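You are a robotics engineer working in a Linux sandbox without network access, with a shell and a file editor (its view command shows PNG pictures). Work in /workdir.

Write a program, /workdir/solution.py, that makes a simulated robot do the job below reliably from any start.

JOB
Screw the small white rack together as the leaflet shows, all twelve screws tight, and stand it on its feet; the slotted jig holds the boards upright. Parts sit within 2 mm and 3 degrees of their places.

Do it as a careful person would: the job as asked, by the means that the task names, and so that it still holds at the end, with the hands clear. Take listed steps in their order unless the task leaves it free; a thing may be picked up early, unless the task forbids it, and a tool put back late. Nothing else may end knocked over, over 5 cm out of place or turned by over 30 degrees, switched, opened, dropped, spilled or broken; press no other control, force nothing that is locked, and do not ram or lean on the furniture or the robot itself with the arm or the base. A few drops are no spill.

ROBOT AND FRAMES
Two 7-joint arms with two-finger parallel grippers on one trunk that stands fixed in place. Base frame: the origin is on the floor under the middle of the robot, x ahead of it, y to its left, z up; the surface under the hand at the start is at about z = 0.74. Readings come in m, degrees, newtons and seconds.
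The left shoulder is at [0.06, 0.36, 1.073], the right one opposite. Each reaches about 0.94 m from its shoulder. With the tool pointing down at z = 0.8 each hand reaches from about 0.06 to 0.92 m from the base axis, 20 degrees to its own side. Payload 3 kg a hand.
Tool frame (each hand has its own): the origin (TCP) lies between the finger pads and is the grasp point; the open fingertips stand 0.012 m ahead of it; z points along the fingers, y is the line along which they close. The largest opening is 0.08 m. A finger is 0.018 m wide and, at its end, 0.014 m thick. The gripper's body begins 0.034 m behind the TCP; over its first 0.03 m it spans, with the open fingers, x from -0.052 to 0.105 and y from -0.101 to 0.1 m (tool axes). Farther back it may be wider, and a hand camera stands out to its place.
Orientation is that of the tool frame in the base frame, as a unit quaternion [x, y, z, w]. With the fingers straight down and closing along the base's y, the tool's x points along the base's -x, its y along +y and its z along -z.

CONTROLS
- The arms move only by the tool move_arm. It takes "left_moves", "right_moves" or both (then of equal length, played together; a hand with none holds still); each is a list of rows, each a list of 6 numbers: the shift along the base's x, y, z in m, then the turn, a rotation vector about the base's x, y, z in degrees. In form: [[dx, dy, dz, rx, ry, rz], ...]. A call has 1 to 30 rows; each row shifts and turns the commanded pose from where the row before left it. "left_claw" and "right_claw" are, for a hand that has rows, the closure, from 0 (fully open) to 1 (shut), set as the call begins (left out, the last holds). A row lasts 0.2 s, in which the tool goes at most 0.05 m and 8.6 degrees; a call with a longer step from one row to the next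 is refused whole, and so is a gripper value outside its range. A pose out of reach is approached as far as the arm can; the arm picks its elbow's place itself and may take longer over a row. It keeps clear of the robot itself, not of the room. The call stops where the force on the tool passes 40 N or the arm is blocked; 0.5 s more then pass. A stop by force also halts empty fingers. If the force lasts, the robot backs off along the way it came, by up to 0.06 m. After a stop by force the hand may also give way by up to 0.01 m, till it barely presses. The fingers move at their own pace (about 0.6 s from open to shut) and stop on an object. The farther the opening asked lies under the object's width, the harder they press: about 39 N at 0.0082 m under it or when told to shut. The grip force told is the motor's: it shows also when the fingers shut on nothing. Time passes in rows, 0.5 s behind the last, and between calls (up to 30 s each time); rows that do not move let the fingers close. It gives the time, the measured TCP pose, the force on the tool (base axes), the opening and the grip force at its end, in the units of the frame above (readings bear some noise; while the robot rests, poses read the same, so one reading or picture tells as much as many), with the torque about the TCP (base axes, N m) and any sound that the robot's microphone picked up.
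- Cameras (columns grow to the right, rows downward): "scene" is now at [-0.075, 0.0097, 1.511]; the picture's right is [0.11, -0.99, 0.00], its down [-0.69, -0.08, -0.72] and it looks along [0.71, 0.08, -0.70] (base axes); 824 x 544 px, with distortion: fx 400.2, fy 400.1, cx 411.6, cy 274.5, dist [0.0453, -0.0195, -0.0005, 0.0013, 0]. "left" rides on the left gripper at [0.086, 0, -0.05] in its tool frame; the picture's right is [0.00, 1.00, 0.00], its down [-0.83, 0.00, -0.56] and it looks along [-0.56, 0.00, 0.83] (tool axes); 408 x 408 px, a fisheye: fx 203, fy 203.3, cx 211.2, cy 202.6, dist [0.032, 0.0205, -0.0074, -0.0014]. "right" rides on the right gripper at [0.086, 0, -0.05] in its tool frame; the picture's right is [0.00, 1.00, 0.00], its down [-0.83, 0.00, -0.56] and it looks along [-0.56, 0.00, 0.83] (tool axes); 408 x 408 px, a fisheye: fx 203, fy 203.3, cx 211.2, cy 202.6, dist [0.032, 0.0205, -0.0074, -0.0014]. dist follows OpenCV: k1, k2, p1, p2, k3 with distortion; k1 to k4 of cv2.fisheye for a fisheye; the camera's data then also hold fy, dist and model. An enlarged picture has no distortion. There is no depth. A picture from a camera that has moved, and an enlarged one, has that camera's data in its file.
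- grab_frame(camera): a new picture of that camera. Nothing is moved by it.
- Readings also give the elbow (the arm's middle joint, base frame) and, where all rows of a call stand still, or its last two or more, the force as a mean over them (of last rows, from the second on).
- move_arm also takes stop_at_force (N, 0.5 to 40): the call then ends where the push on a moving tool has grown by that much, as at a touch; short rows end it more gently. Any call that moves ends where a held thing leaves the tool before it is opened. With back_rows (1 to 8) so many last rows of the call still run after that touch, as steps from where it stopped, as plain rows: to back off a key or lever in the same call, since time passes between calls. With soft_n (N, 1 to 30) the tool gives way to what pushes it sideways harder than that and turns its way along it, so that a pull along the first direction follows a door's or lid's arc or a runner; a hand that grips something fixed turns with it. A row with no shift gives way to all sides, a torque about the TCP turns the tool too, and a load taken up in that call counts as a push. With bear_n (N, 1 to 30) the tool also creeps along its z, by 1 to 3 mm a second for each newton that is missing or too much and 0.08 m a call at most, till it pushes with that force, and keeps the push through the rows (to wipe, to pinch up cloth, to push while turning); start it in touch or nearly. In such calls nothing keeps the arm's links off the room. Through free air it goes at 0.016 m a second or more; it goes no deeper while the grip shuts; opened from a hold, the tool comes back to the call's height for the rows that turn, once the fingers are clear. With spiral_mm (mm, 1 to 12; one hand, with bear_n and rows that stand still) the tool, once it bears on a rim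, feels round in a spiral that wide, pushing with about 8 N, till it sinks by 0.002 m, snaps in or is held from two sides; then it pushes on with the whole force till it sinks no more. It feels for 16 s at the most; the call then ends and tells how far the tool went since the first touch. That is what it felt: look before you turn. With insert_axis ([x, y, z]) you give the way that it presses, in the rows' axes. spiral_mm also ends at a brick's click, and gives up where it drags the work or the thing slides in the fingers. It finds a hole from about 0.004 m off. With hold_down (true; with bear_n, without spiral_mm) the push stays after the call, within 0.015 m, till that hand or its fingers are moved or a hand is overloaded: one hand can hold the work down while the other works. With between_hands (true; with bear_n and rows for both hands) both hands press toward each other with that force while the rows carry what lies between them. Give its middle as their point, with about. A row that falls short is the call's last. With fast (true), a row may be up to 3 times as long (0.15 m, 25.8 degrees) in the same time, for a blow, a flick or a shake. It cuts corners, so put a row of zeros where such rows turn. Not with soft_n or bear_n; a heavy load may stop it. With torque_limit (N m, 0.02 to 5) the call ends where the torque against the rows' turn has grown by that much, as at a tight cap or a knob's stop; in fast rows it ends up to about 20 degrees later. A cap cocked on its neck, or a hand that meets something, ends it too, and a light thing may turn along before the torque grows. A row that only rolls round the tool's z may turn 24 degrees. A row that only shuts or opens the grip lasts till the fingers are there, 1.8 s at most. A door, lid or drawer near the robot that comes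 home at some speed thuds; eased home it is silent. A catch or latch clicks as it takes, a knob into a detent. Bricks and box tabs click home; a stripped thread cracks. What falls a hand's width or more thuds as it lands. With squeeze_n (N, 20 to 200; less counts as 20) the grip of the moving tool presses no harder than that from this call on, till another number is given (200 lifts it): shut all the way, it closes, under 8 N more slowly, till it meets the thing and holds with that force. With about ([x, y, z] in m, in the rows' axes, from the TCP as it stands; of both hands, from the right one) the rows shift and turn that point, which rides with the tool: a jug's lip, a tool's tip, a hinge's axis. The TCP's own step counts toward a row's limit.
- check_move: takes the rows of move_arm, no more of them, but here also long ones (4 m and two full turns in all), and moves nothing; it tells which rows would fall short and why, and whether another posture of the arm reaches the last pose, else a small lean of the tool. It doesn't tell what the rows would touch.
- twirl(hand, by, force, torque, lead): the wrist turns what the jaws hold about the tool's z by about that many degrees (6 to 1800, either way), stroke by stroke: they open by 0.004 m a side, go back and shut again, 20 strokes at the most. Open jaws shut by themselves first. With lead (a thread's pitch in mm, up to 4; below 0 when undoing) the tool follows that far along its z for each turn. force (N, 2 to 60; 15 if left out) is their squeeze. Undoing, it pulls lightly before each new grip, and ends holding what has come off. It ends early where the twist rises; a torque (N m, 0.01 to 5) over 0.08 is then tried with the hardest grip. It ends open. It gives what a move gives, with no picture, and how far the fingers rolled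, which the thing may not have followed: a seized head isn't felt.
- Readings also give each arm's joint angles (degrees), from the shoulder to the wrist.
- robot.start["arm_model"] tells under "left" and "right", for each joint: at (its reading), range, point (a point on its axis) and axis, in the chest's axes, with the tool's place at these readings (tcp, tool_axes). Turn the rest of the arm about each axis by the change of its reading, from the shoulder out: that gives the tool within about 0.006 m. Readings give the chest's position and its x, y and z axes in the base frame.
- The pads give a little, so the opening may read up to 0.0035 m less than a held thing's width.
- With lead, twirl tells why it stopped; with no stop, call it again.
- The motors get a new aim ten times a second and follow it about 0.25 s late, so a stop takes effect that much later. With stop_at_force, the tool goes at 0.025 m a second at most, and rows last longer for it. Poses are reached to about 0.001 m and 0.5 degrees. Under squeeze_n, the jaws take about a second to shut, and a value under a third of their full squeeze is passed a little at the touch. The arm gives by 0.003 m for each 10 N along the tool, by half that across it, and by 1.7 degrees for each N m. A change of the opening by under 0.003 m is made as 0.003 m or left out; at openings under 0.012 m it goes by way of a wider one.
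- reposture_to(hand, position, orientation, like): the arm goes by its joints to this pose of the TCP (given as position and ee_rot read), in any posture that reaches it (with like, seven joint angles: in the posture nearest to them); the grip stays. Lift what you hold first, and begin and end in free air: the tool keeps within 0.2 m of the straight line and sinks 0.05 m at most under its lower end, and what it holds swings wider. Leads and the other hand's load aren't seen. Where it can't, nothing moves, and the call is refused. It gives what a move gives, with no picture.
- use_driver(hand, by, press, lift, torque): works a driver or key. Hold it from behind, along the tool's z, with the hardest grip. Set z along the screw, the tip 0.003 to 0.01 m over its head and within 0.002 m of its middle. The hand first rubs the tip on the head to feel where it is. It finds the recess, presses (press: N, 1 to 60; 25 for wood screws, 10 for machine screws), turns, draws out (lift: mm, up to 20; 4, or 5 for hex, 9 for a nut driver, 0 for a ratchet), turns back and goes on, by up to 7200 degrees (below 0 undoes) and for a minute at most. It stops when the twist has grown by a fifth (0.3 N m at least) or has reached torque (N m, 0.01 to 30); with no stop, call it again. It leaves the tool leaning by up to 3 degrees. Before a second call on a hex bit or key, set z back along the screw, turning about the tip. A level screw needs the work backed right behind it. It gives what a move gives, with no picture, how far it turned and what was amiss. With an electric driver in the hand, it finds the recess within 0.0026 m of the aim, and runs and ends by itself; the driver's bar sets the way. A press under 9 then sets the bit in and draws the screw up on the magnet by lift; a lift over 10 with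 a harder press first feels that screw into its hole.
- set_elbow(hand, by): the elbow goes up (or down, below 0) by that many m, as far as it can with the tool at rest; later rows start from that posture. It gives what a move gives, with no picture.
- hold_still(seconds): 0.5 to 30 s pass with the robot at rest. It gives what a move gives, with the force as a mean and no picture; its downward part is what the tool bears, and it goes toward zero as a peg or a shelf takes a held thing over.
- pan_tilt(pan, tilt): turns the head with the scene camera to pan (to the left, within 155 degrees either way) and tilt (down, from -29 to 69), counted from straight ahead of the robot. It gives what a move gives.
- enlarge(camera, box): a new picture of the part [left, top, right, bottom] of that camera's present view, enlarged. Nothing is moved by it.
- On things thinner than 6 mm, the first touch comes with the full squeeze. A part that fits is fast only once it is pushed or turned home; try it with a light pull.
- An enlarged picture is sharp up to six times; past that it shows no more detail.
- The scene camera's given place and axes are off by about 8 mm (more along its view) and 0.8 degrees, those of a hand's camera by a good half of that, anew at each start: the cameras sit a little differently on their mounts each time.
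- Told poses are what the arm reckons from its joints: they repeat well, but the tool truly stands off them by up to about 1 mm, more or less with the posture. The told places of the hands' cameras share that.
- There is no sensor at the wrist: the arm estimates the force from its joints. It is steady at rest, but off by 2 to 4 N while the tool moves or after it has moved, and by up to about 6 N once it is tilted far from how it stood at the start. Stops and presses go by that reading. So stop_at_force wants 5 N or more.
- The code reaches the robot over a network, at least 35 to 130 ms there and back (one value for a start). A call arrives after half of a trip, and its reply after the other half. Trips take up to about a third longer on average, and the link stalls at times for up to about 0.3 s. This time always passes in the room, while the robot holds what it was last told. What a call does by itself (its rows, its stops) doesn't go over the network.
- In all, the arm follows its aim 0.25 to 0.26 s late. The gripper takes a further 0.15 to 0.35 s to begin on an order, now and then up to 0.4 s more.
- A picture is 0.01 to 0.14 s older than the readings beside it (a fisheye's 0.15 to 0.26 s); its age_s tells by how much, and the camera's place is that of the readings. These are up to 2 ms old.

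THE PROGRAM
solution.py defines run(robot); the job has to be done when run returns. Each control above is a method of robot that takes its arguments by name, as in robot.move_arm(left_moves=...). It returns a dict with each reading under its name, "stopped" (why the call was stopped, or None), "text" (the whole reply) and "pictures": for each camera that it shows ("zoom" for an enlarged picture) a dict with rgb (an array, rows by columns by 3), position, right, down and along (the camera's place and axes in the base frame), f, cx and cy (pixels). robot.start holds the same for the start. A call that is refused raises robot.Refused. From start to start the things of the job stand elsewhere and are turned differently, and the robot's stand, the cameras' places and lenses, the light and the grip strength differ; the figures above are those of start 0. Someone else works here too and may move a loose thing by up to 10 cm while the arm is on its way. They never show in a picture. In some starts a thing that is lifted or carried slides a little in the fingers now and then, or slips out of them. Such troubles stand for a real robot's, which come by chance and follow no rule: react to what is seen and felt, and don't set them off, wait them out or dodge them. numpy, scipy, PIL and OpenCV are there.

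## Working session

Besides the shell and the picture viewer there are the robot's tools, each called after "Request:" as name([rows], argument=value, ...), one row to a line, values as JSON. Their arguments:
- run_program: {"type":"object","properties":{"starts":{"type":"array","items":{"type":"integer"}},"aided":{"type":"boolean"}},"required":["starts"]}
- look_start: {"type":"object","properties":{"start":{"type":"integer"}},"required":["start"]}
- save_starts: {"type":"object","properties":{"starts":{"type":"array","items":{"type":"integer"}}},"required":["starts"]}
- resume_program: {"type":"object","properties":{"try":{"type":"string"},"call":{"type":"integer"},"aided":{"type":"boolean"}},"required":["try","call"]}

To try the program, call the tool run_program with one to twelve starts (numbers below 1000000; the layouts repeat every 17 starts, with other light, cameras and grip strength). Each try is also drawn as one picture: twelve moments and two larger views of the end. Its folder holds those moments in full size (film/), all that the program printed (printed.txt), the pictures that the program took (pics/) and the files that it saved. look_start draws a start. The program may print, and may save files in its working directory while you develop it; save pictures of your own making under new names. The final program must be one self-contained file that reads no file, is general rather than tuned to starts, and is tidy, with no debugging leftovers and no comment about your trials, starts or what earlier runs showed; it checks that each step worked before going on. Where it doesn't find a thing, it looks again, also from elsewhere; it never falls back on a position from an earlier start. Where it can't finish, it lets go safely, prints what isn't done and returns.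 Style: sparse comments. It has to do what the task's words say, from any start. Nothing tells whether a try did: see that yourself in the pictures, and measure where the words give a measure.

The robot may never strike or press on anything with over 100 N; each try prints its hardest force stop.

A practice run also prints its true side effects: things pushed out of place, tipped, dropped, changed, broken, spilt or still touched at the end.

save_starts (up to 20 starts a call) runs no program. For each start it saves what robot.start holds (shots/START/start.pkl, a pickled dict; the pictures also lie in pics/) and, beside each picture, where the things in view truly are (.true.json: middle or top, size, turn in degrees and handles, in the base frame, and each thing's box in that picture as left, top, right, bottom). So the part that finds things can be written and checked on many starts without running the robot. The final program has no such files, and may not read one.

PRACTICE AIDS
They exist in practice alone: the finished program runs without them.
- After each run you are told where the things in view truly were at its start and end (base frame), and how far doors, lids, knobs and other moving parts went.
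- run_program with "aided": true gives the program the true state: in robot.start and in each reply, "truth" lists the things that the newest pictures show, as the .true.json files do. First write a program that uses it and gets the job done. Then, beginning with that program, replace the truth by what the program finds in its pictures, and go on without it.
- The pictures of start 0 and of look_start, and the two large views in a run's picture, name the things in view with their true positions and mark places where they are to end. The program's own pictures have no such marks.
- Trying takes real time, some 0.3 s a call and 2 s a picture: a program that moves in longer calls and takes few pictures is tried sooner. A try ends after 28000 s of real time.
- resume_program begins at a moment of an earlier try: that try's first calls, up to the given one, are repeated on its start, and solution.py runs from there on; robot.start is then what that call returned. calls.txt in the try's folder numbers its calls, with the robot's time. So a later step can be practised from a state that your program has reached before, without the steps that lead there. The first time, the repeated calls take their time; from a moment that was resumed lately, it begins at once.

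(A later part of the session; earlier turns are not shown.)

```bash
cd /workdir && cat src/e_screws.py src/g_stock.py
```

```text
# ---------------------------------------------------------------- seeing screws

TIP = np.array([0, 0, -SCREW_LENGTH])


def screw_at(head, tip):
    return Pose(head, spin_between(Z, np.subtract(head, tip) + 1e-9))


def screw_marks(view, shape, pose, reach, cover=Boxes()):
    """Marks on a screw's silhouette: the rim of the head, both sides of the shank and the tip."""
    eye = unit(pose.local(view.pose.p))
    side = unit(np.cross(Z, eye) + 1e-9)
    far = np.cross(Z, side) * np.sign(eye[2])
    points, outward = [], []
    for angle in np.radians(np.arange(-75, 76, 15)):
        spoke = far * np.cos(angle) + side * np.sin(angle)
        normal = np.cross(eye, np.cross(Z, spoke))
        points.append(spoke * HEAD_RADIUS - Z * 0.0005 * (eye[2] < 0))
        outward.append(normal * np.sign(normal @ (spoke + Z * 0.3)))
    slant = np.sqrt(1 - eye[2] ** 2)
    for depth, sign in itertools.product(np.arange(0.005, 0.026, 0.002), (-1, 1)):
        if depth * slant > HEAD_RADIUS * abs(eye[2]) + 0.001:
            points.append(side * sign * SHANK_RADIUS - Z * depth)
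            outward.append(side * sign)
    if slant > 0.4:
        points += [TIP + Z * 0.0005] * 2
        outward += [eye * eye[2] - Z] * 2
    return trace(view, pose, np.array(points), unit(np.cross(outward, -eye)), reach, cover, dark=True)


def darkness(view, points, pitch):
    plan = view.plan(points).mean(2)
    window = cv2.getStructuringElement(cv2.MORPH_ELLIPSE, (int(0.011 / pitch) | 1,) * 2)
    return np.clip((cv2.morphologyEx(plan, cv2.MORPH_BLACKHAT, window) - 0.15) / 0.5, 0, 1)


def screw_stencil(yaw, pitch):
    """A lying screw from above with its head in the middle, less its surroundings."""
    side = int(0.036 / pitch)
    y, x = np.mgrid[-side:side + 1, -side:side + 1] * pitch
    along, across = np.moveaxis(np.dstack([x, y]) @ spin(Z * yaw)[:2, :2], 2, 0)
    radius = np.interp(along, [-0.0008, 0, 0.001, 0.004, 0.025, SCREW_LENGTH],
                       [-1e-3, HEAD_RADIUS, HEAD_RADIUS, SHANK_RADIUS, SHANK_RADIUS, 0], right=-1e-3)
    body = np.float32(np.clip((radius - abs(across)) / pitch + 0.5, 0, 1) * (1 + (along < 0.004)))
    return (body - 0.7 * cv2.GaussianBlur(body, (0, 0), 0.002 / pitch)) / body.sum()


def lying_screws(views, centre, half, cover, pitch=0.0008):
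    """Likely poses of screws that lie on the level of `centre`, with their scores."""
    points = grid(Pose(centre + Z * 0.0027), np.add(half, 0.036), pitch)
    total, count = np.zeros((2,) + points.shape[:2], np.float32)
    for view in views:
        hidden = cover.hide(view.pose.p, points[::3, ::3].reshape(-1, 3)).reshape(points[::3, ::3].shape[:2])
        seen = view.sees(points, 4) & ~np.kron(hidden, np.ones((3, 3), bool))[:len(points), :points.shape[1]]
        total += darkness(view, points, pitch) * seen
        count += seen
    yaws = np.arange(0, 360, 7.5)
    scores = np.array([cv2.matchTemplate(total / np.maximum(count, 1), screw_stencil(yaw, pitch), cv2.TM_CCORR)
                       for yaw in yaws])
    best = scores.max(0)
    side = (len(points) - len(best)) // 2
    found = []
    for row, column in zip(*np.nonzero((best > 0.25) & (best >= cv2.dilate(best, np.ones((7, 7)))))):
        head, way = points[row + side, column + side], level(yaws[scores[:, row, column].argmax()])
        found.append((screw_at(head + Z * 0.001, head + way * SCREW_LENGTH - Z * 0.002), best[row, column]))
    return found


def likeness(views, pose, cover=Boxes(), unseen=0.0, rim=2, crown=2):
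    """How much darker than their surroundings the parts of a screw at this pose are, from 0 to 1.

    Hidden parts count as `unseen`; `rim` and `crown` are the weights of the head's sides and of its top."""
    total, count = np.zeros((2, 10))
    for view in views:
        eye = unit(pose.local(view.pose.p))
        side, slant = unit(np.cross(Z, eye) + 1e-9), max(np.sqrt(1 - eye[2] ** 2), 0.3)
        pairs = [(sign * side * inner - Z * depth, sign * side * outer - Z * depth) for sign in (-1, 1)
                 for depth, inner, outer in ((0.0007, 0.0027, 0.0055), (0.009, 0, 0.0034), (0.016, 0, 0.0034), (0.024, 0, 0.003))]
        pairs += [(-Z * 0.001, Z * (HEAD_RADIUS * abs(eye[2]) + 0.002) / slant), (TIP + Z * 0.004, TIP - Z * 0.003 / slant)]
        points = pose(np.array(pairs))
        seen = (view.sees(points) & ~cover.hide(view.pose.p, points[:, 0])[:, None]).all(1)
        tones = view.sample(view.project(points)).mean(2)
        total += np.clip((tones[:, 1] - tones[:, 0]) / 0.45, 0, 1) * seen
        count += seen
    weight = np.array([rim, 1, 1, 1, rim, 1, 1, 1, crown, 2])
    return np.where(count > 0, total / np.maximum(count, 1), unseen) @ weight / weight.sum()


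def fit_screw(views, pose, cover=Boxes(), free=FREE[:5], reaches=(0.003, 0.0015, 0.0008), **rating):
    """The pose that fits the views best, with its likeness."""
    near = [view for view in views if view.sees(pose(TIP / 2))]
    fitted = refine(SCREW, near, pose, free, reaches, screw_marks, cover)[0]
    return fitted, likeness(near, fitted, cover, **rating) * (fitted.apart(pose)[0] < 0.012)


def overlap(screw, other):
    """The share of a screw's length that runs inside another; heights are less sure and count half."""
    apart = screw(np.linspace(0, TIP, 11))[:, None] - other(np.linspace(0, TIP, 31))
    distances = np.linalg.norm(apart * [1, 1, 0.5], axis=2)
    return 1.0 if distances[0, 0] < HEAD_RADIUS else (distances.min(1) < 0.003).mean()


def head_shows(views, head, cover=Boxes()):
    """How clearly the dark head of an upright screw shows at a place, from 0 to 1."""
    spokes = np.array([level(yaw) for yaw in range(0, 360, 20)])
    shares = []
    for view in views:
        if view.sees(head + spokes * 0.007).all() and not cover.hide(view.pose.p, head[None])[0]:
            inner, outer = view.sample(view.project(head + spokes * np.array([0.0022, 0.0065])[:, None, None])).mean(2)
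            shares.append((np.median(outer) - inner > 0.35).mean())
    return np.mean(shares) if shares else 0.0


# ---------------------------------------------------------------- taking stock

FROM_ABOVE, FROM_CLOSE, FROM_AFAR = (0, 15, 10, 0.26, 0), (0, 15, -3, 0.17, 0), (0, 20, 10, 0.38, 0)


def block(name, *spans, pose=Pose()):
    return Thing(Shape(name, Boxes(*spans)), pose)


def facing(pose, yaw):
    """Of a symmetric thing's two poses, the one that heads nearer to the yaw."""
    return pose if abs(wrap(pose.yaw - yaw)) <= 90 else pose.turned(spin(Z * 180))


class Workshop(Bench):
    """Finds the things and keeps track of them."""

    def __init__(self, robot):
        super().__init__(robot)
        self.loose, self.tight, self.jig_home, self.jig_free = [], [], None, False

    def clear_view(self):
        for arm in sorted((self.left, self.right), key=lambda arm: abs(arm.told.p[1])):
            self.park(arm)
        return self.overview()

    def find(self, shape, views, height, turn=90, count=3):
        found = locate(shape, views, np.array([0.75, 0.05, self.table + height]), (0.25, 0.6), turn=turn, count=count)
        if found[0][1] < 0.25:
            raise Trouble(f'cannot find the {shape.name}')
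        return [pose for pose, _ in found]

    def find_frames(self, views):
        first, *others = self.find(LADDER, views, 0.02, count=5)
        second = next((pose for pose in others if pose.apart(first)[0] > 0.13), None)
        if second is None:
            raise Trouble('cannot find both frames')
        return sorted((first, second), key=lambda pose: abs(pose.p[1]))

    def find_table_front(self, views, limit):
        """The first long edge of the table top that lies nearer than the limit."""
        points = grid(Pose((limit - 0.1, 0, self.table)), (0.1, 0.35), 0.002)
        strength = cue_map('edge', views, points)[..., 0].mean(0)
        columns = np.nonzero(strength > 0.6 * strength.max())[0]
        return points[0, columns[-1], 0]

    def calibrate_arm(self, arm):
        top = self.table
        self.things = [block('unknown', [(0.55, 1.1), (-0.5, 0.65), (top, top + 0.11)],
                             [(0.78, 1.1), (-0.45, 0.3), (top, top + 0.23)])]
        views = self.clear_view()
        near, far = self.find_frames(views)
        holder = self.find(HOLDER, views, 0, turn=30)[0]
        self.things = [block('unknown', [(0.5, 1.1), (-0.6, 0.65), (top, top + 0.015)],
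                             [(near.p[0] + 0.05, 1.1), (-0.6, 0.65), (top, top + 0.045)],
                             [(0.55, 1.1), (far.p[1] + 0.05, 0.7), (top, top + 0.11)],
                             [(holder.p[0] + 0.04, 1.1), (-0.7, holder.p[1] + 0.1), (top, top + 0.23)])]
        frame = self.calibrate(arm, near)
        self.park(arm)
        return frame

    def calibrate_cameras(self):
        self.call('pan_tilt', pan=0, tilt=45)
        self.lens['scene'] = self.call('grab_frame', camera='scene')['pictures']['scene']
        poses = [self.persist(self.calibrate_arm, arm, tries=6) for arm in (self.left, self.right)]
        self.table = np.mean([pose.p[2] for pose in poses]) - THICK
        self.calibrate_scene(poses[1])

    def take_stock(self):
        views, top = self.clear_view(), self.table
        self.frames = [Thing(shape, pose.at_height(top + height))
                       for shape, pose, height in zip(FRAMES, self.find_frames(views), (THICK, CLEATS + THICK))]
        self.jig = Thing(JIG, self.find(JIG, views, JIG_HEIGHT)[0])
        self.holder = Thing(HOLDER, self.find(HOLDER, views, 0, turn=30)[0])
        self.driver = Thing(DRIVER, self.holder.pose @ Pose(DRIVER_HOLE))
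        self.hand_driver = Thing(Shape('hand driver', HAND_DRIVER), self.holder.pose)
        boards = self.find(BOARDS, views, 0.008 + BOARD_WIDTH / 2)[0]
        self.boards = [Thing(BOARD, boards @ Pose(Y * y)) for y in (-0.05, 0, 0.05)]
        self.table_front = self.find_table_front(views, min(thing.corners(0)[:, 0].min()
                                                            for thing in (self.holder, self.jig)) - 0.02)
        insert = block('insert', [(-0.15, 0.15), (-0.24, 0.1), (-0.056, -0.047)], pose=boards)
        self.things = [*self.frames, self.jig, self.holder, self.driver, self.hand_driver, *self.boards, insert,
                       self.backdrop(self.jig, 0.5, 0), self.backdrop(self.frames[1], 0.1, 0.3)]
        middle = (self.holder.corners(0)[:, 1].max() + insert.corners(0)[:, 1].min()) / 2
        self.work_place = Pose((self.table_front + 0.085, middle + 0.02, top + JIG_HEIGHT))

    def backdrop(self, thing, right, left):
        """The space behind a thing, where the leaflet leans."""
        x = max(thing.corners(0)[:, 0].max(), self.holder.corners(0)[:, 0].max()) + 0.035
        y = thing.corners(0)[:, 1]
        return block('backdrop', [(0, 0.3), (y.min() - right, y.max() + left), (0, 0.32)],
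                     pose=Pose((x, 0, self.table), spin(Y * 20)))

    def others(self, *things):
        return self.obstacles(things)

    def measure(self, thing, pose, views, free, reach, holes=4, least=0.4):
        """How well the views bear out a thing near a pose (0: not at all), and the pose. Holes count before edges."""
        shape, cover, support = thing.shape, self.others(thing), 0
        for arm in (self.left, self.right):
            cover += arm.hand(arm.told, load=arm.held is not thing)
        if shape not in FRAMES or self.loose:
            fitted, share, count = refine(shape, views, pose, free, (reach, 0.003, 0.0015, 0.001), cover=cover)
            self.note('edges', shape.name, count, round(share, 2), fitted.p.round(4), spin_of(fitted.R).round(2))
            if count >= 30 and share > least:
                support, pose = count, fitted
        if len(shape.holes) and not (shape in FRAMES and self.loose):
            rough = pose if support else refine(shape, views, pose, FLAT, (reach,), hole_marks)[0]
            fitted, share, count = refine(shape, views, rough, free, (0.003, 0.002), hole_marks)
            self.note('holes', shape.name, count, round(share, 2), fitted.p.round(4), spin_of(fitted.R).round(2))
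            if count >= holes and share > 0.7:
                support, pose = support + 20 * count, fitted
        return support, pose

    def fit(self, thing, views, free=LEVEL, reach=0.006, holes=4):
        """Update a thing's pose from the views, if they bear it out."""
        support, thing.pose = self.measure(thing, thing.pose, views, free, reach, holes, 0.66 if thing.shape is JIG else 0.4)
        return support > 0

    def glance(self, arm, thing):
        """Close pictures of a thing from where the hand is."""
        if thing.shape in (*FRAMES, SHELVES):
            return [arm.look(thing.pose(rectangle((u - 0.014, u + 0.014), (-0.055, 0.055))[:, 0])) for u in (-PITCH, 0, PITCH)]
        if thing.shape is JIG:
            return [arm.look(thing.pose(rectangle((-0.065, 0.065), (y - 0.04, y + 0.04))[:, 0])) for y in (-PITCH, 0, PITCH)]
        return [arm.look(thing.corners(0.015))]

    def check_grip(self, arm):
        """Measure how the held thing sits in the fingers."""
        thing = arm.held
        views = self.glance(arm, thing)
        thing.pose = views[0].tool @ arm.grip
        self.fit(thing, views, FREE)
        arm.grip = views[0].tool.inverse() @ thing.pose

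    def places(self, arm, thing, width, moved):
        """Where a thing may be: where it was, then what the hand's camera and the head's turn up around there."""
        last = thing.pose
        if not moved:
            yield last
        for by_hand in (True, False):
            thing.pose = last
            if by_hand and not self.take_stance(arm, last.p, FROM_AFAR, width):
                continue
            views = [arm.look(thing.corners(0.08))] if by_hand else self.clear_view()
            found = locate(LADDER if thing.shape in FRAMES else thing.shape, views, last.p, (0.13, 0.13), last.yaw, 40)
            measured = [self.measure(thing, facing(pose, last.yaw), views, FLAT, 0.01) for pose, _ in found]
            yield from (pose for _, pose in sorted(measured, key=lambda pair: -pair[0])[:2 if by_hand else 3])
        thing.pose = last

    def sight(self, arm, thing, stance, free=LEVEL, width=None, moved=False):
        """Measure a thing with the hand's camera, searching for it if it has moved; gives the views."""
        for pose in self.places(arm, thing, width, moved):
            thing.pose = pose
            if self.take_stance(arm, pose.p, stance, width):
                views = self.glance(arm, thing)
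                if self.fit(thing, views, free, holes=5):
                    return views
        raise Trouble(f'cannot find the {thing.shape.name} again')
```

```bash
cd /workdir && cat src/b_arm.py src/f_bench.py; cat dev/b.sh
```

```text
# ---------------------------------------------------------------- the arms

JOINT_RANGE = np.array([[-164, 164], [-99, 99], [-164, 164], [38, 174], [-164, 164], [-33, 179], [-209, 119.0]])
UPPER_ARM, FOREARM, WRIST = np.array([[0.0825, 0, 0.316], [-0.0825, 0, 0.384], [-0.088, 0, 0.207]])
FINGERTIP = 0.012
SHUT, OPEN = 0.0015, 0.08
CAMERA = Pose((0.0863, 0, -0.0506), spin(-Y * 34.24) @ spin(Z * 90))
HAND = Boxes([(-0.022, 0.022), (-0.104, 0.104), (-0.07, -0.0355)],
             [(-0.029, 0.029), (-0.104, 0.104), (-0.15, -0.07)],
             [(-0.053, -0.02), (-0.018, 0.018), (-0.084, -0.044)],
             [(0.02, 0.085), (-0.009, 0.009), (-0.1, -0.068)],
             [(-0.046, 0.046), (-0.046, 0.046), (-0.3, -0.11)]
             ) + Boxes([(-0.0135, 0.0135), (-0.0135, 0.0135), (-0.026, -0.004)]).at(CAMERA)
FINGER = Boxes([(-0.009, 0.009), (0, 0.0148), (-0.006, FINGERTIP)],
               [(-0.01, 0.01), (0, 0.02), (-0.016, -0.006)],
               [(-0.0105, 0.0105), (0, 0.026), (-0.034, -0.016)])


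def fingers(width):
    middles = FINGER.c + Y * width / 2
    return Boxes.of(middles, FINGER.R, FINGER.h) + Boxes.of(middles * [1, -1, 1], FINGER.R, FINGER.h)


def reach_down(R):
    """How far the fingers reach below the TCP in this attitude."""
    return -fingers(0).at(Pose(R=R)).corners()[:, 2].min()


def turn_z(angle):
    c, s, zero = np.cos(angle), np.sin(angle), np.zeros_like(angle)
    return np.stack([c, -s, zero, s, c, zero, zero, zero, zero + 1], -1).reshape(np.shape(angle) + (3, 3))


def turn_y(angle):
    c, s, zero = np.cos(angle), np.sin(angle), np.zeros_like(angle)
    return np.stack([c, zero, s, zero, zero + 1, zero, -s, zero, c], -1).reshape(np.shape(angle) + (3, 3))


class Linkage:
    """Kinematics of one arm; sign is +1 for the right one."""

    def __init__(self, sign):
        self.sign = sign
        self.shoulder = np.array([0.06, -0.36 * sign, 1.073])

    def frames(self, joints):
        q, s = np.radians(joints), self.sign
        upper = turn_z(s * q[0]) @ turn_y(q[1]) @ turn_z(s * q[2])
        fore = upper @ turn_y(q[3])
        last = fore @ turn_z(s * q[4]) @ turn_y(q[5])
        elbow = self.shoulder + upper @ UPPER_ARM
        wrist = elbow + fore @ FOREARM
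        return (Pose(wrist, fore), Pose(wrist, fore @ turn_z(s * q[4])), Pose(wrist, last),
                Pose(wrist + last @ WRIST, last @ turn_z(s * q[6])))

    def boxes(self, joints):
        fore, tube, last, _ = self.frames(joints)
        side = sorted(self.sign * np.array([-0.06, 0.125]))
        return (Boxes([(-0.06, 0.15), (-0.08, 0.08), (-0.45, -0.22)]).at(fore)
                + Boxes([(-0.058, 0.058), side, (-0.24, 0.04)], [(-0.04, 0.04), side, (0.04, 0.055)]).at(tube)
                + Boxes([(-0.09, 0.05), (-0.05, 0.05), (-0.05, 0.055)]).at(last))

    def postures(self, pose, margin=4):
        """All joint sets that reach the pose, one for each step of the last joint."""
        s, q7 = self.sign, np.radians(np.arange(-208, 119, 1.0))
        last = pose.R @ turn_z(-s * q7)
        back = np.einsum('nij,ni->nj', last, self.shoulder - pose.p + last @ WRIST)
        a, b = np.linalg.norm(UPPER_ARM), np.linalg.norm(FOREARM)
        cosine = ((back * back).sum(1) - a * a - b * b) / (2 * a * b)
        q4 = np.arccos(np.clip(cosine, -1, 1)) + np.arcsin(UPPER_ARM[0] / a) - np.arcsin(FOREARM[0] / b)
        seen = -FOREARM - turn_y(-q4) @ UPPER_ARM
        share = seen[:, 2] / np.hypot(back[:, 0], back[:, 2])
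        good = (abs(cosine) < 1) & (abs(share) < 1)
        q7, last, back, q4, seen, share = (v[good] for v in (q7, last, back, q4, seen, share))
        found = []
        for branch in (1, -1):
            q6 = np.arctan2(-back[:, 0], back[:, 2]) + branch * np.arccos(share)
            u = np.einsum('nij,nj->ni', turn_y(q6), back)
            q5 = np.arctan2(seen[:, 1], seen[:, 0]) - np.arctan2(u[:, 1], u[:, 0])
            upper = last @ turn_y(-q6) @ turn_z(-q5) @ turn_y(-q4)
            for e in (1, -1):
                found.append(np.c_[s * np.arctan2(e * upper[:, 1, 2], e * upper[:, 0, 2]),
                                   e * np.arccos(np.clip(upper[:, 2, 2], -1, 1)),
                                   s * np.arctan2(e * upper[:, 2, 1], -e * upper[:, 2, 0]), q4, s * q5, q6, q7])
        joints = np.degrees(np.vstack(found))
        joints[:, :6] = wrap(joints[:, :6])
        return joints[((joints > JOINT_RANGE[:, 0] + margin) & (joints < JOINT_RANGE[:, 1] - margin)).all(1)]

    def easy(self, pose, margin=4):
        """The posture with the elbow up and the wrist unflipped, or None."""
        joints = self.postures(pose, margin)
        # With the upper arm upright, the first joint can stand in for the third.
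        twist = np.radians(joints[:, 2])
        upright = (abs(joints[:, 1] * np.sin(twist)) < 0.6) & (abs(joints[:, 1]) < 5)
        joints[upright, :3] = np.c_[wrap(joints[:, 0] + joints[:, 2]), joints[:, 1] * np.cos(twist), 0 * twist][upright]
        joints = joints[(abs(joints[:, 4]) < 75) & (abs(joints[:, 2]) < 50) & (abs(joints[:, 0]) < 75)]
        return joints[(joints[:, 2] ** 2 + 0.1 * joints[:, 4] ** 2).argmin()] if len(joints) else None

    def roomy(self, pose):
        """Postures far from the joints' limits and from a straight wrist, the best first."""
        joints = self.postures(pose)
        slack = np.minimum(joints - JOINT_RANGE[:, 0], JOINT_RANGE[:, 1] - joints)
        cost = ((np.maximum(30 - slack, 0) ** 2).sum(1) + np.maximum(30 - joints[:, 5], 0) ** 2
                + 0.1 * joints[:, 2] ** 2 + 0.05 * joints[:, 0] ** 2)
        return joints[cost.argsort()]

    def nearest(self, pose, start):
        joints = self.postures(pose, 1)
        return joints[((joints - start) ** 2).sum(1).argmin()] if len(joints) else None


class Arm:
    def __init__(self, bench, side):
        self.bench, self.side = bench, side
        self.links = Linkage(1 if side == 'right' else -1)
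        self.mount = self.given = CAMERA
        self.held, self.grip, self.held_width, self.taken = None, Pose(), 0.0, Pose()
        self.offset = np.zeros(3)
        self.aim = self.told

    def reading(self, name):
        return self.bench.state[f'{self.side}_{name}']

    @property
    def told(self):
        return Pose(self.offset + self.reading('position'), Rotation.from_quat(self.reading('ee_rot')).as_matrix())

    @property
    def joints(self):
        return np.array(self.reading('joint angles'))

    @property
    def flipped(self):
        return abs(self.joints[4]) > 85 or abs(self.joints[2]) > 60

    @property
    def width(self):
        return self.reading('grip_width')

    @property
    def force(self):
        return np.array(self.reading('ft_force'))

    def hand(self, pose, width=None, load=True):
        load = self.held.shape.solid.at(self.grip) if self.held and load else Boxes()
        return (HAND + fingers(self.width if width is None else width) + load).at(pose)

    def carrying(self, pose):
        """The tool pose that puts the held thing at a pose."""
        return pose @ self.grip.inverse()

    def check_hold(self):
        """Keep the held thing's pose up to date; one that has slipped out is taken to have dropped straight down."""
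        thing = self.held
        if thing:
            thing.pose = self.told @ self.grip
            if self.width < 0.55 * self.held_width:
                self.held, thing.pose = None, Pose(thing.pose.p, self.taken.R).at_height(self.taken.p[2])
                raise Lost(f'the {thing.shape.name} slipped from the {self.side} hand')

    def hold(self, thing, tool):
        self.held, self.grip, self.held_width, self.taken = thing, tool.inverse() @ thing.pose, self.width, thing.pose

    def take(self, thing, width):
        """Shut the fingers on a thing that is so wide."""
        opening = self.width
        for rest in (1, 5):
            self.move(width=0, rest=rest, squeeze_n=200)
            if -0.004 < self.width - width < 0.002:
                return self.hold(thing, self.told)
        missed = Trouble(f'the fingers missed the {thing.shape.name} (opening {self.width * 1000:.1f} mm)')
        self.move(width=opening, rest=5)
        self.back_off(-self.aim.R[:, 2] * 0.05, step=0.012)
        raise missed

    def release(self, width):
        self.check_hold()
        self.held = None
        self.move(width=width)

    def body(self):
        return self.hand(self.told) + self.links.boxes(self.joints)

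    def move(self, *poses, width=None, step=0.045, turn=8.0, rest=0, about=(0, 0, 0), feel=False, **options):
        """Go through the poses. With `feel`, a stop is told instead of raised."""
        path = [self.aim]
        for pose in poses:
            path += path[-1].toward(pose, step, turn, about)
        rows = [[*map(float, b.p - a.p), *map(float, spin_of(b.R @ a.R.T))] for a, b in zip(path, path[1:])]
        rows += [[0.0] * 6] * max(rest, 0 if rows else 1)
        if width is not None:
            options[f'{self.side}_claw'] = float(np.clip(1 - width / OPEN, 0, 1))
        for first in range(0, len(rows), 30):
            stopped = self.bench.call('move_arm', **{f'{self.side}_moves': rows[first:first + 30]}, **options)['stopped']
            self.aim = self.told if stopped or 'bear_n' in options else path[min(first + 30, len(path) - 1)]
            self.check_hold()
            if stopped:
                if feel:
                    return stopped
                raise Bump(stopped)
        distance, angle = self.aim.apart(self.told)
        if not feel and (distance > 0.012 or angle > 5):
            self.aim = self.told
            raise Bump(f'the {self.side} arm fell short by {distance * 1000:.0f} mm, {angle:.0f} degrees')
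        return None

    def settle(self, goal, about=(0, 0, 0), tries=2):
        """Close in on a pose by the steady camera data; the arm goes in steps of 1 mm and half a degree."""
        for _ in range(tries):
            now = self.exact()
            twist = whole_steps(spin_of(goal.R @ now.R.T), 0.5)
            shift = whole_steps(goal(about) - now.turned(spin(twist))(about), 0.001)
            if not twist.any() and not shift.any():
                return
            self.move(self.aim.turned(spin(twist)) + shift, step=0.01, rest=2)

    def back_off(self, shift, **options):
        """Leave a contact, where the commanded pose has run ahead of the tool."""
        self.move(self.aim + shift, feel=True, **options)
        self.aim = self.told

    def raise_elbow(self):
        """A wrist that straightens flips over unless the elbow is up."""
        easy = self.links.easy(self.aim)
        if easy is not None and abs(self.joints - easy)[[2, 4]].min() > 10:
            before = self.joints
            self.bench.call('set_elbow', hand=self.side, by=0.3)
            self.bench.note('elbow', before, self.joints, easy, (self.told.p - self.aim.p) * 1e3)
            self.check_hold()

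    def reposture(self, pose, joints):
        reply = self.bench.call('reposture_to', hand=self.side, position=(pose.p - self.offset).tolist(),
                                orientation=Rotation.from_matrix(pose.R).as_quat().tolist(), like=joints.tolist())
        self.aim = self.told
        self.check_hold()
        if reply['stopped']:
            raise Bump(reply['stopped'])

    def look(self, points, pad=8):
        """An enlarged picture of the hand camera that takes in the points."""
        lens = self.bench.lens[self.side]
        local = (self.told @ self.mount).local(np.reshape(points, (-1, 3)))
        radius = np.hypot(local[:, 0], local[:, 1]) + 1e-9
        angle = np.minimum(np.arctan2(radius, local[:, 2]), 1.2)
        angle *= 1 + sum(k * angle ** (2 * n + 2) for n, k in enumerate(lens['dist']))
        pixels = np.array([lens['cx'], lens['cy']]) + lens['f'] * local[:, :2] * (angle / radius)[:, None]
        view = View(self.bench.enlarge(self.side, pixels, pad), self.mount, self.given)
        self.offset = view.offset = view.tool.p - self.reading('position')
        return view

    def place_camera(self, views):
        """Tell the camera's given place on the hand from the readings' own offset, by views in many attitudes."""
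        rows = np.vstack([np.c_[view.tool.R, X, Y] for view in views] + [0.25 * np.eye(5)[3:]])
        fit = np.linalg.lstsq(rows, np.concatenate([view.offset for view in views] + [(0, 0)]), rcond=None)[0]
        self.bench.note('camera', fit * 1e3)
        if np.linalg.norm(shift := fit[:3]) > 0.0007:
            for view in views:
                view.tool -= view.tool.R @ shift
            self.given, self.mount, self.offset = self.given + shift, self.mount + shift, np.r_[fit[3:], 0]
            self.aim = self.told

    def exact(self):
        """The tool's pose by the camera's data, which are steadier than the readings."""
        return self.look(self.told(Z * FINGERTIP)).tool


# ---------------------------------------------------------------- the bench

def viewpoint(target, yaw, tilt, ahead, distance):
    """The tool pose whose camera has the target `ahead` degrees before the tool's axis."""
    return Pose.holding(CAMERA.p + spin(-Y * ahead) @ Z * distance, target, attitude(yaw, tilt))


class Bench:
    """The robot, what is known of the things, and moves that keep clear of them."""

    def __init__(self, robot):
        self.robot, self.state = robot, robot.start
        self.lens = dict(robot.start['pictures'])
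        self.left, self.right = Arm(self, 'left'), Arm(self, 'right')
        self.scene_fix = Pose()
        self.table, self.table_front = 0.74, 0.4
        self.things = []

    def call(self, name, **arguments):
        try:
            reply = getattr(self.robot, name)(**arguments)
        except self.robot.Refused as refusal:
            raise Barred(f'{name} was refused: {refusal}') from None
        if 'left_position' in reply:
            self.state = reply
        return reply

    def enlarge(self, camera, pixels, pad):
        size = np.array(self.lens[camera]['rgb'].shape[1::-1], float)
        low, high = np.clip(pixels.min(0) - pad, 0, size), np.clip(pixels.max(0) + pad, 0, size)
        half = size / 2 * np.clip(((high - low) / size).max(), 1 / 6, 1)
        middle = np.clip((low + high) / 2, half, size - half)
        box = [int(round(v)) for v in (*(middle - half), *(middle + half))]
        return self.call('enlarge', camera=camera, box=box)['pictures']['zoom']

    def scene(self, points):
        lens = self.lens['scene']
        local = (np.reshape(points, (-1, 3)) - lens['position']) @ np.c_[lens['right'], lens['down'], lens['along']]
        view = View(self.enlarge('scene', np.array([lens['cx'], lens['cy']]) + lens['f'] * local[:, :2] / local[:, 2:], 8))
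        view.pose = view.pose @ self.scene_fix
        return view

    def overview(self):
        return [self.scene([(x, y, self.table + 0.04) for x in (0.5, 1.0) for y in span])
                for span in ((-0.1, 0.68), (-0.6, 0.18))]

    def obstacles(self, without=()):
        boxes = Boxes([(self.table_front - 0.01, 1.5), (-0.9, 0.9), (self.table - 0.04, self.table)])
        for thing in self.things:
            if thing not in (*without, self.left.held, self.right.held):
                boxes += thing.solid
        return boxes

    def other(self, arm):
        return self.left if arm is self.right else self.right

    def room(self, arm, poses, boxes, width=None, start=None, spare=0.0, sway=0.0):
        """The least gap along the poses, from the joints `start` or in easy postures; -1 where the arm can't follow.

        Each pose's gap counts less its `spare`, and that of the arm's links less `sway`."""
        least, last = 1.0, start
        for pose, less in zip(poses, np.broadcast_to(spare, len(poses))):
            joints = arm.links.easy(pose) if start is None else arm.links.nearest(pose, last)
            if joints is None or last is not None and abs(joints - last).max() > 45:
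                return -1.0
            last = joints
            least = min(least, (arm.hand(pose, width) + arm.links.boxes(joints).grown(sway)).gap(boxes) - less)
            if least < -0.005:
                break
        return least

    def route(self, arm, start, goal, width=None, margin=0.01, without=()):
        """Poses that lead up, across and down to the goal, as low as is clear; or None."""
        boxes = self.obstacles(without) + self.other(arm).body()
        ends = [arm.links.easy(pose, 0) for pose in (start, goal)]
        if ends[1] is None:
            return None
        halfway = arm.links.frames((ends[0] + ends[1]) / 2)[-1] if ends[0] is not None else None
        for (roomy, sway), back, z in itertools.product(((0.022, 0.015), (0.022, 0), (margin, 0)), (0, 0.08, 0.16),
                                                        [0, *np.arange(self.table + 0.04, 1.25, 0.025)]):
            up, down = (pose.at_height(max(z, pose.p[2])) for pose in (start, goal))
            if z and z < min(start.p[2], goal.p[2]):
                continue
            way = [up, down]
            if back or halfway is not None and abs(ends[0] - ends[1])[6] > 100:
                R = halfway.R if halfway is not None else goal.R
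                way.insert(1, Pose((up.p + down.p) / 2 - X * back, R))
            across = [up] + [pose for a, b in zip(way, way[1:]) for pose in a.toward(b, 0.02, 8)]
            # The arm cuts corners and sways, so the way keeps farther off things than its ends have to.
            far = np.array([min(np.dot(pose.apart(end), [1, 0.001]) for end in (start, goal)) for pose in across])
            spare = np.clip(margin + 0.3 * far, margin, max(roomy, margin))
            if self.room(arm, across, boxes, width, spare=spare, sway=sway) >= 0:
                return [pose for pose, before in zip(way + [goal], [start] + way) if max(pose.apart(before)) > 1e-4]
        return None

    def swing(self, arm, goal, margin=0.02):
        """Go by the joints, from and to as low above the ends as is clear, for a change of posture."""
        boxes = self.obstacles() + self.other(arm).body()
        for rise, drop in sorted(itertools.product(np.arange(0, 0.25, 0.04), repeat=2), key=sum):
            up, down = arm.aim + Z * rise, goal + Z * drop
            first, last = arm.links.nearest(up, arm.joints), arm.links.easy(down)
            if last is None:
                last = next(iter(arm.links.roomy(down)), None)
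            if first is None or last is None:
                continue
            if all((arm.hand(arm.links.frames(joints)[-1]) + arm.links.boxes(joints)).gap(boxes) > margin
                   for joints in np.linspace(first, last, 25)):
                if rise:
                    arm.move(up)
                arm.reposture(down, last)
                return
        raise Barred(f'no clear way for the {arm.side} hand')

    def travel(self, arm, goal, width=None, margin=0.01, without=(), **options):
        if arm.links.nearest(arm.aim, arm.joints) is None:
            arm.back_off(unit(arm.links.shoulder - arm.aim.p) * 0.04, step=0.01, stop_at_force=8)
        arm.raise_elbow()
        way = None if arm.flipped else self.route(arm, arm.aim, goal, max(arm.width, width or 0), margin, without)
        if way is None:
            self.swing(arm, goal)
        arm.move(*way or [goal], width=width, **options)
        if arm.told.apart(goal)[0] > 0.002:
            arm.aim = arm.told
            arm.move(goal, **options)

    def park(self, arm):
        place = Pose((0.42, 0.52 if arm is self.left else -0.44, 1.06), attitude())
        if arm.aim.apart(place)[0] > 0.01:
            self.travel(arm, place)

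    def take_stance(self, arm, target, stance, width=None):
        """Bring the camera to a stance (yaw, tilt, ahead, distance, sideways) toward the target, if it can get there."""
        yaw, tilt, ahead, distance, sideways = stance
        bearing = heading(target - arm.links.shoulder) / 2
        for more in (0, 8, 16):
            pose = viewpoint(target, bearing + yaw, tilt + more, ahead, distance) + level(bearing + 90) * sideways
            if self.room(arm, [pose], self.obstacles() + self.other(arm).body(), OPEN) > 0.02:
                with contextlib.suppress(Barred):
                    self.travel(arm, pose, width, 0.02, rest=2)
                    return True
        return False

    def survey(self, arm, target, points, stances, width=None):
        views = [arm.look(points) for stance in stances if self.take_stance(arm, target, stance, width)]
        if not views:
            raise Trouble(f'the {arm.side} camera cannot get a view')
        return views

    def touch(self, arm, place, yaw):
        """The height at which the shut fingers meet a firm surface near the place."""
        for tilt in (0, 10, 20):
            R = attitude(yaw, tilt)
            above = Pose(place + Z * (0.012 + reach_down(R)), R)
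            if arm.links.easy(above - Z * 0.02) is not None:
                break
        self.travel(arm, above + Z * 0.015, width=0)
        arm.move(above, step=0.008, rest=1)
        if not arm.move(above - Z * 0.024, step=0.003, feel=True, stop_at_force=6):
            raise Trouble('nothing was felt where the frame was seen')
        height = arm.exact().p[2] - reach_down(R)
        arm.move(above + Z * 0.03)
        return height

    def calibrate(self, arm, frame):
        """Find the hand camera's true mount from the holes of a frame and a touch on it; gives the frame's pose."""
        shape = FRAMES[0]
        first = self.survey(arm, frame.p, frame.p + [(x, y, 0) for x in (-0.15, 0.15) for y in (-0.22, 0.22)],
                            [(0, 10, 15, 0.28, 0)])
        frame = locate(LADDER, first, frame.p, (0.11, 0.11), frame.yaw, 32)[0][0]
        views = self.survey(arm, frame.p, frame(HOLES * [1.15, 1.5, 1]), [
            (0, 10, 20, 0.22, 0), (50, 10, 28, 0.26, 0), (0, 15, 20, 0.24, -0.07), (-50, 10, 28, 0.26, 0),
            (0, 15, 20, 0.24, 0.07), (0, -5, 45, 0.32, 0), (0, 25, -5, 0.32, 0), (0, 38, 5, 0.22, 0)])
        seen = [(view, marks) for view in views if (marks := hole_marks(view, shape, frame, 0.018))]
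        if len(seen) < 5:
            raise Trouble('too few views of the frame to calibrate on')
        arm.place_camera(views)
        units = np.array([1e-3] * 3 + [0.1] * 3)

        def errors(change, height):
            for view, _ in seen:
                view.pose = view.tool @ arm.given.nudged(change[:6] * units)
            moved = frame.nudged(change[6:] * units)
            return np.r_[np.concatenate([misfit(view, marks, moved) for view, marks in seen]) * 1e3,
                         change[:6] * 0.01, change[9:11] * 0.05, [(moved.p[2] - height) * 1e3] * 8 if height else []]

        fit = least_squares(errors, np.zeros(12), loss='soft_l1', f_scale=0.2, args=(None,))
        if np.percentile(abs(fit.fun), 85) > 0.9:
            raise Trouble('the views of the frame disagree')
        middle = frame.nudged(fit.x[6:] * units).p
        height = self.touch(arm, middle, 0)
        self.note('touch', (height - middle[2]) * 1e3)
        if abs(height - middle[2]) > 0.007:
            raise Trouble('the frame is not where it was')
        fit = least_squares(errors, fit.x, loss='soft_l1', f_scale=0.2, args=(height,))
        arm.mount = arm.given.nudged(fit.x[:6] * units)
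        return frame.nudged(fit.x[6:] * units)

    def calibrate_scene(self, frame):
        """Correct the scene camera's pose by a frame whose true pose is known."""
        view = self.scene(frame(HOLES * 1.6))
        marks = hole_marks(view, FRAMES[0], locate(LADDER, [view], frame.p, (0.04, 0.04), frame.yaw, 8, 1)[0][0], 0.01)
        if marks is None or len(marks[0]) < 8:
            return
        told, units = view.pose, np.array([0.008] * 3 + [0.8] * 3)

        def errors(change):
            view.pose = told.nudged(change * units)
            return np.r_[misfit(view, marks, frame) / 3e-4, change]

        self.scene_fix = self.scene_fix.nudged(least_squares(errors, np.zeros(6), loss='soft_l1', f_scale=3).x * units)

    def persist(self, step, *arguments, tries=4):
        """Do a step, and after a trouble do it again from where things are."""
        for attempt in range(1, tries + 1):
            try:
                return step(*arguments)
            except Trouble as trouble:
                if attempt == tries:
                    raise Failure(trouble) from None
                self.note(f'{trouble}; trying again')

    def note(self, *words):
        print(f'{self.state["t"]:6.1f}', *words, flush=True)
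#!/bin/bash
# b.sh [checkpoint.pkl] <<< code : all src + dev helpers + CK + stdin -> solution.py
cd /workdir; { cat src/[a-y]_*.py dev/rec.py; if [ -n "$1" ]; then python -c "import base64,zlib,sys;print('CK=zlib.decompress(base64.b64decode(%r))'%base64.b64encode(zlib.compress(open('$1','rb').read())).decode())"; fi; cat -; } > solution.py; python -m py_compile solution.py
```

```bash
cd /workdir && cat src/k_rack.py; cat dev/rec.py
```

```text
# ---------------------------------------------------------------- turning the rack

RACK_GRIP = Pose((0.026 - BOARD_WIDTH / 2, 0, -0.124), attitude(0, 90, 180))
UNDERSIDE = Pose((0, 0, -THICK - BOARD_LENGTH), spin(X * 180))
FOOT = 0.135


class Builder(Driller):
    """Turns the rack over and stands it up."""

    rack = None

    def take_rack(self, frames):
        """Grip the middle board by its near edge. The rack has the axes of its upper frame."""
        arm, top = self.left, self.frame
        if self.rack in self.things:
            arm.move(width=0.04)
            arm.back_off(-X * 0.1, step=0.015)
            top.pose = self.rack.pose
            self.things = [thing for thing in self.things if thing is not self.rack] + [self.shelves, *frames]
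        self.park(self.right)
        self.sight(arm, top, FROM_ABOVE, FLAT, OPEN)
        self.shelves.pose = top.pose - Z * THICK
        if not self.jig_free:
            self.jig.pose = Pose.flat(*top.pose.p[:2], self.jig.pose.p[2], top.pose.yaw - 90)
        boards = SHELVES.solid.at(Pose(-Z * THICK))
        solid = boards + top.shape.solid
        if len(frames) > 1:
            frames[0].pose = top.pose @ UNDERSIDE @ Pose(Z * THICK)
            solid += frames[0].solid.at(top.pose.inverse())
        self.rack = rack = Thing(Shape('rack', solid, edges=boards.edges()), top.pose)

        def grip():
            return facing(rack.pose @ Pose(R=spin(Z * 90)), 0) @ RACK_GRIP

        self.travel(arm, grip() - X * 0.1, rest=2)
        view = arm.look(rack.pose(boards.corners()))
        cover = self.others(self.shelves, *frames) + arm.hand(view.tool)
        seen, share, count = refine(rack.shape, [view], rack.pose, cover=cover)
        self.note('rack', share, count, (seen.p - rack.pose.p) * 1e3, seen.yaw - rack.pose.yaw)
        if share < 0.3 or seen.apart(rack.pose)[0] > 0.006:
            raise Trouble('the rack is not where it was')
        arm.move(grip() - X * 0.045, width=0.05)
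        arm.move(grip(), step=0.005, stop_at_force=12)
        arm.take(rack, THICK)
        self.things = [thing for thing in self.things if thing not in (self.shelves, *frames)] + [rack]

    def return_jig(self):
        """Push the jig home by the rack that stands in it, and lift the rack out."""
        arm, jig, home = self.left, self.jig, self.jig_home
        if not self.jig_free:
            in_hand = jig.pose.inverse() @ arm.aim
            for short in (0.005, 0.015, 0.025, 0.035):
                goal = Pose(home.p - X * short, jig.pose.R)
                way = arm.aim.toward(goal @ in_hand, 0.02, 8)
                if self.room(arm, way + [way[-1] + Z * 0.05], Boxes(), start=arm.joints) > 0:
                    break
            try:
                arm.move(way[-1], step=0.008)
            finally:
                jig.pose = arm.told @ in_hand.inverse()
            self.note('pushed', jig.pose.p - home.p, arm.force)
            arm.move(arm.aim - X * 0.001, arm.aim + Z * (SLOT_DEPTH + 0.02), step=0.005)
            self.note('lifted', arm.force, arm.reading('wrist_torque'))
            self.jig_free = True

    def turn_rack(self, goal, way):
        """Roll the held rack about the fingers, the given way round, set it down at the goal and let go."""
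        arm, rack = self.left, self.rack
        tool = arm.carrying(goal)
        above = tool.at_height(self.table + 0.205)
        left = wrap(spin_of(tool.R @ arm.aim.R.T)[0] - 100 * way) + 100 * way
        arm.move(arm.aim + Z * 0.02, step=0.008)
        arm.move(above.turned(spin(-X * left)), step=0.015)
        self.note('above', arm.force, arm.reading('wrist_torque'))
        arm.move(above.turned(spin(-X * left / 2)), above, turn=5)
        self.note('turned', arm.force, arm.reading('wrist_torque'), arm.joints)
        arm.move(tool + Z * 0.012, step=0.012)
        self.note('down', arm.move(tool - Z * 0.002, step=0.002, feel=True, stop_at_force=16), (arm.told.p - tool.p) * 1e3, arm.force)
        if arm.told.p[2] > tool.p[2] + 0.008:
            arm.back_off(Z * 0.02, step=0.008)
            raise Trouble('the rack does not come down on the table')
        arm.release(0.04)
        arm.back_off(-X * 0.1, step=0.015)
        rack.pose = goal

    def flip_rack(self):
        """Lay the rack on its first frame, with the boards' free ends up."""
        first, arm = self.frames[0], self.left
        if not arm.held:
            self.take_rack([first])
        rack = self.rack
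        self.return_jig()
        x, y, _ = self.work_place.p
        self.turn_rack(Pose((x - 0.005, y + 0.02, self.table), spin(X * 180) @ spin(Z * 90)), 1)
        first.pose, self.shelves.pose = rack.pose, rack.pose @ UNDERSIDE
        self.things = [thing for thing in self.things if thing is not rack] + [first, self.shelves]

    def stand_rack(self):
        if not self.left.held:
            self.take_rack(self.frames)
        x, y, _ = self.work_place.p
        self.turn_rack(Pose((x + 0.005, y + 0.1, self.table + FOOT), spin(-X * 90) @ spin(-Z * 90)), -1)

    def check_rack(self):
        rack = self.rack
        self.clear_view()
        shape = Shape('rack', rack.shape.solid, edges=rack.shape.solid.edges())
        pose, share, count = refine(shape, [self.scene(rack.corners())], rack.pose, reaches=(0.01, 0.005, 0.003))
        self.note('standing', share, count, (pose.p - rack.pose.p) * 1e3)
        if share < 0.4:
            raise Trouble('the rack is not seen on its feet')

    def let_go(self, arm):
        """Put down what the hand holds and take it away."""
        if arm.held is self.driver:
            with contextlib.suppress(Trouble):
                self.return_driver()
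        if arm.held:
            arm.move(arm.aim - Z * (arm.held.corners(0.005)[:, 2].max() - self.table), step=0.005, feel=True, stop_at_force=12)
            arm.release(min(arm.width + 0.02, OPEN))
            arm.back_off(-arm.aim.R[:, 2] * 0.06, step=0.015)
        self.park(arm)

    def steps(self):
        """The job's steps, each with the number of tries that it gets."""
        return [('find the parts', self.calibrate_cameras, 2),
                ('find the parts', self.take_stock, 3),
                ('clear the work place', self.clear_work_place, 4),
                ('clear the work place', self.gather_screws, 20),
                ('fetch the jig', self.fetch_jig, 4),
                ('lay out the screws', self.gather_screws, 20),
                ('stand the boards in the jig', self.stand_boards, 1),
                ('lay the first frame on them', lambda: self.lay_frame(self.frames[0]), 4),
                ('screw it down', self.screw_frame, 1),
                ('turn the rack over and put the jig back', self.flip_rack, 4),
                ('lay the second frame on the boards', lambda: self.lay_frame(self.frames[1]), 4),
                ('screw that down', self.screw_frame, 1),
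                ('stand the rack on its feet', self.stand_rack, 4),
                ('put the screw holder back', self.return_holder, 2),
                ('see that the rack stands', self.check_rack, 2)]


def run(robot):
    builder = Builder(robot)
    steps = builder.steps()
    for number, (_, step, tries) in enumerate(steps):
        try:
            builder.persist(step, tries=tries)
        except Exception as trouble:
            for arm in (builder.right, builder.left):
                    builder.let_go(arm)
            print(f'Stopped: {trouble}. Not done:', '; '.join(dict.fromkeys(name for name, *_ in steps[number:])))
            return
    print('The rack is screwed together and stands on its feet.')

import pickle,time,io,sys,types,base64,zlib,traceback
np.set_printoptions(precision=4,suppress=True,linewidth=170)
class Recorder:
    """dev only: keeps pictures, with tags, and truth"""
    def __init__(s,robot,n=0): s.r=robot; s.start=robot.start; s.Refused=robot.Refused; s.log=[]; s.tag=''; s.truth=[]; s.n=n; s.job=None
    def __getattr__(s,name):
        def f(**k):
            s.n+=1
            r=getattr(s.r,name)(**k)
            if 'truth' in r: s.truth=r['truth']
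            s.last=r
            if 'left_position' in r and s.job is not None:
                with open('moves.txt','a') as f: print(s.n,name,*[f'{a[0]} {np.round(r[a+"_position"],4).tolist()} q {r[a+"_joint angles"]} F {r[a+"_ft_force"]} w {r[a+"_grip_width"]}' for a in('left','right') if a+'_moves' in k or k.get('hand')==a],str(r.get('stopped') or '')[:110],r.get('sound') or '',file=f)
            if name=='enlarge' and s.job is not None:
                j=s.job; s.log.append(dict(tag=s.tag,cam=k['camera'],n=s.n,truth=r.get('truth'),t=j.state['t'],
                    mount=(j.scene_fix if k['camera']=='scene' else getattr(j,k['camera']).mount).__dict__,
                    things=[(t.shape.name,t.pose.p,t.pose.R) for t in j.things],width={a.side:a.width for a in(j.left,j.right)}))
            return r
        return f
def _named():
    d={k:v for k,v in globals().items() if isinstance(v,(type,Shape)) and not k.startswith('_') and (isinstance(v,Shape) or v.__module__==Pose.__module__)}
    d.update({'FRAMES0':FRAMES[0],'FRAMES1':FRAMES[1]}); return d
class _P(pickle.Pickler):
    def persistent_id(s,o):
        if isinstance(o,Recorder): return 'rec'
        return s.ids.get(id(o))
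def checkpoint(job,name):
    f=io.BytesIO(); p=_P(f,2); p.ids={id(v):k for k,v in _named().items()}
    state,lens=job.state,job.lens
    job.state={k:v for k,v in state.items() if k!='pictures'}
    job.lens={c:{k:(v.shape if k=='rgb' else v) for k,v in l.items()} for c,l in lens.items()}
    p.dump((job.robot.n,job)); job.state,job.lens=state,lens
    open(f'ck_{name}.pkl','wb').write(f.getvalue()); job.note('CK',name); savelog(job)
def savelog(job): pickle.dump(job.robot.log,open('log.pkl','wb'))
def restore(robot,data):
    rec=Recorder(robot); d=_named()
    class U(pickle.Unpickler):
        def persistent_load(s,k): return rec if k=='rec' else d[k]
    rec.n,job=U(io.BytesIO(data)).load(); rec.job=job; job.__dict__.setdefault('holder_home',None)
    for l in job.lens.values(): l['rgb']=np.zeros(l['rgb'],np.uint8)
    return job
def fresh(robot,cls):
    rec=Recorder(robot); rec.job=cls(rec); return rec.job
def tru(job,word):
    for t in job.robot.truth:
        if word in t['name'] and 'size' in t: print('   T',t['name'],t['centre'],t['yaw'],t['tilt'])
def guarded(job,f):
    try: f()
    except Exception: traceback.print_exc(limit=-4,file=sys.stdout)
    savelog(job)
def trn(job,word,near,r=0.03):
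    for t in job.robot.truth:
        if word in t['name'] and 'size' in t and np.linalg.norm(np.array(t['centre'])-near)<r: print('   T',t['name'],t['centre'],'tilt',t['tilt'])
def _note(self,*words):
    with open('notes.txt','a') as f: print(f'{self.state["t"]:6.1f} #{self.robot.n}',*words,file=f)
Bench.note=_note
```

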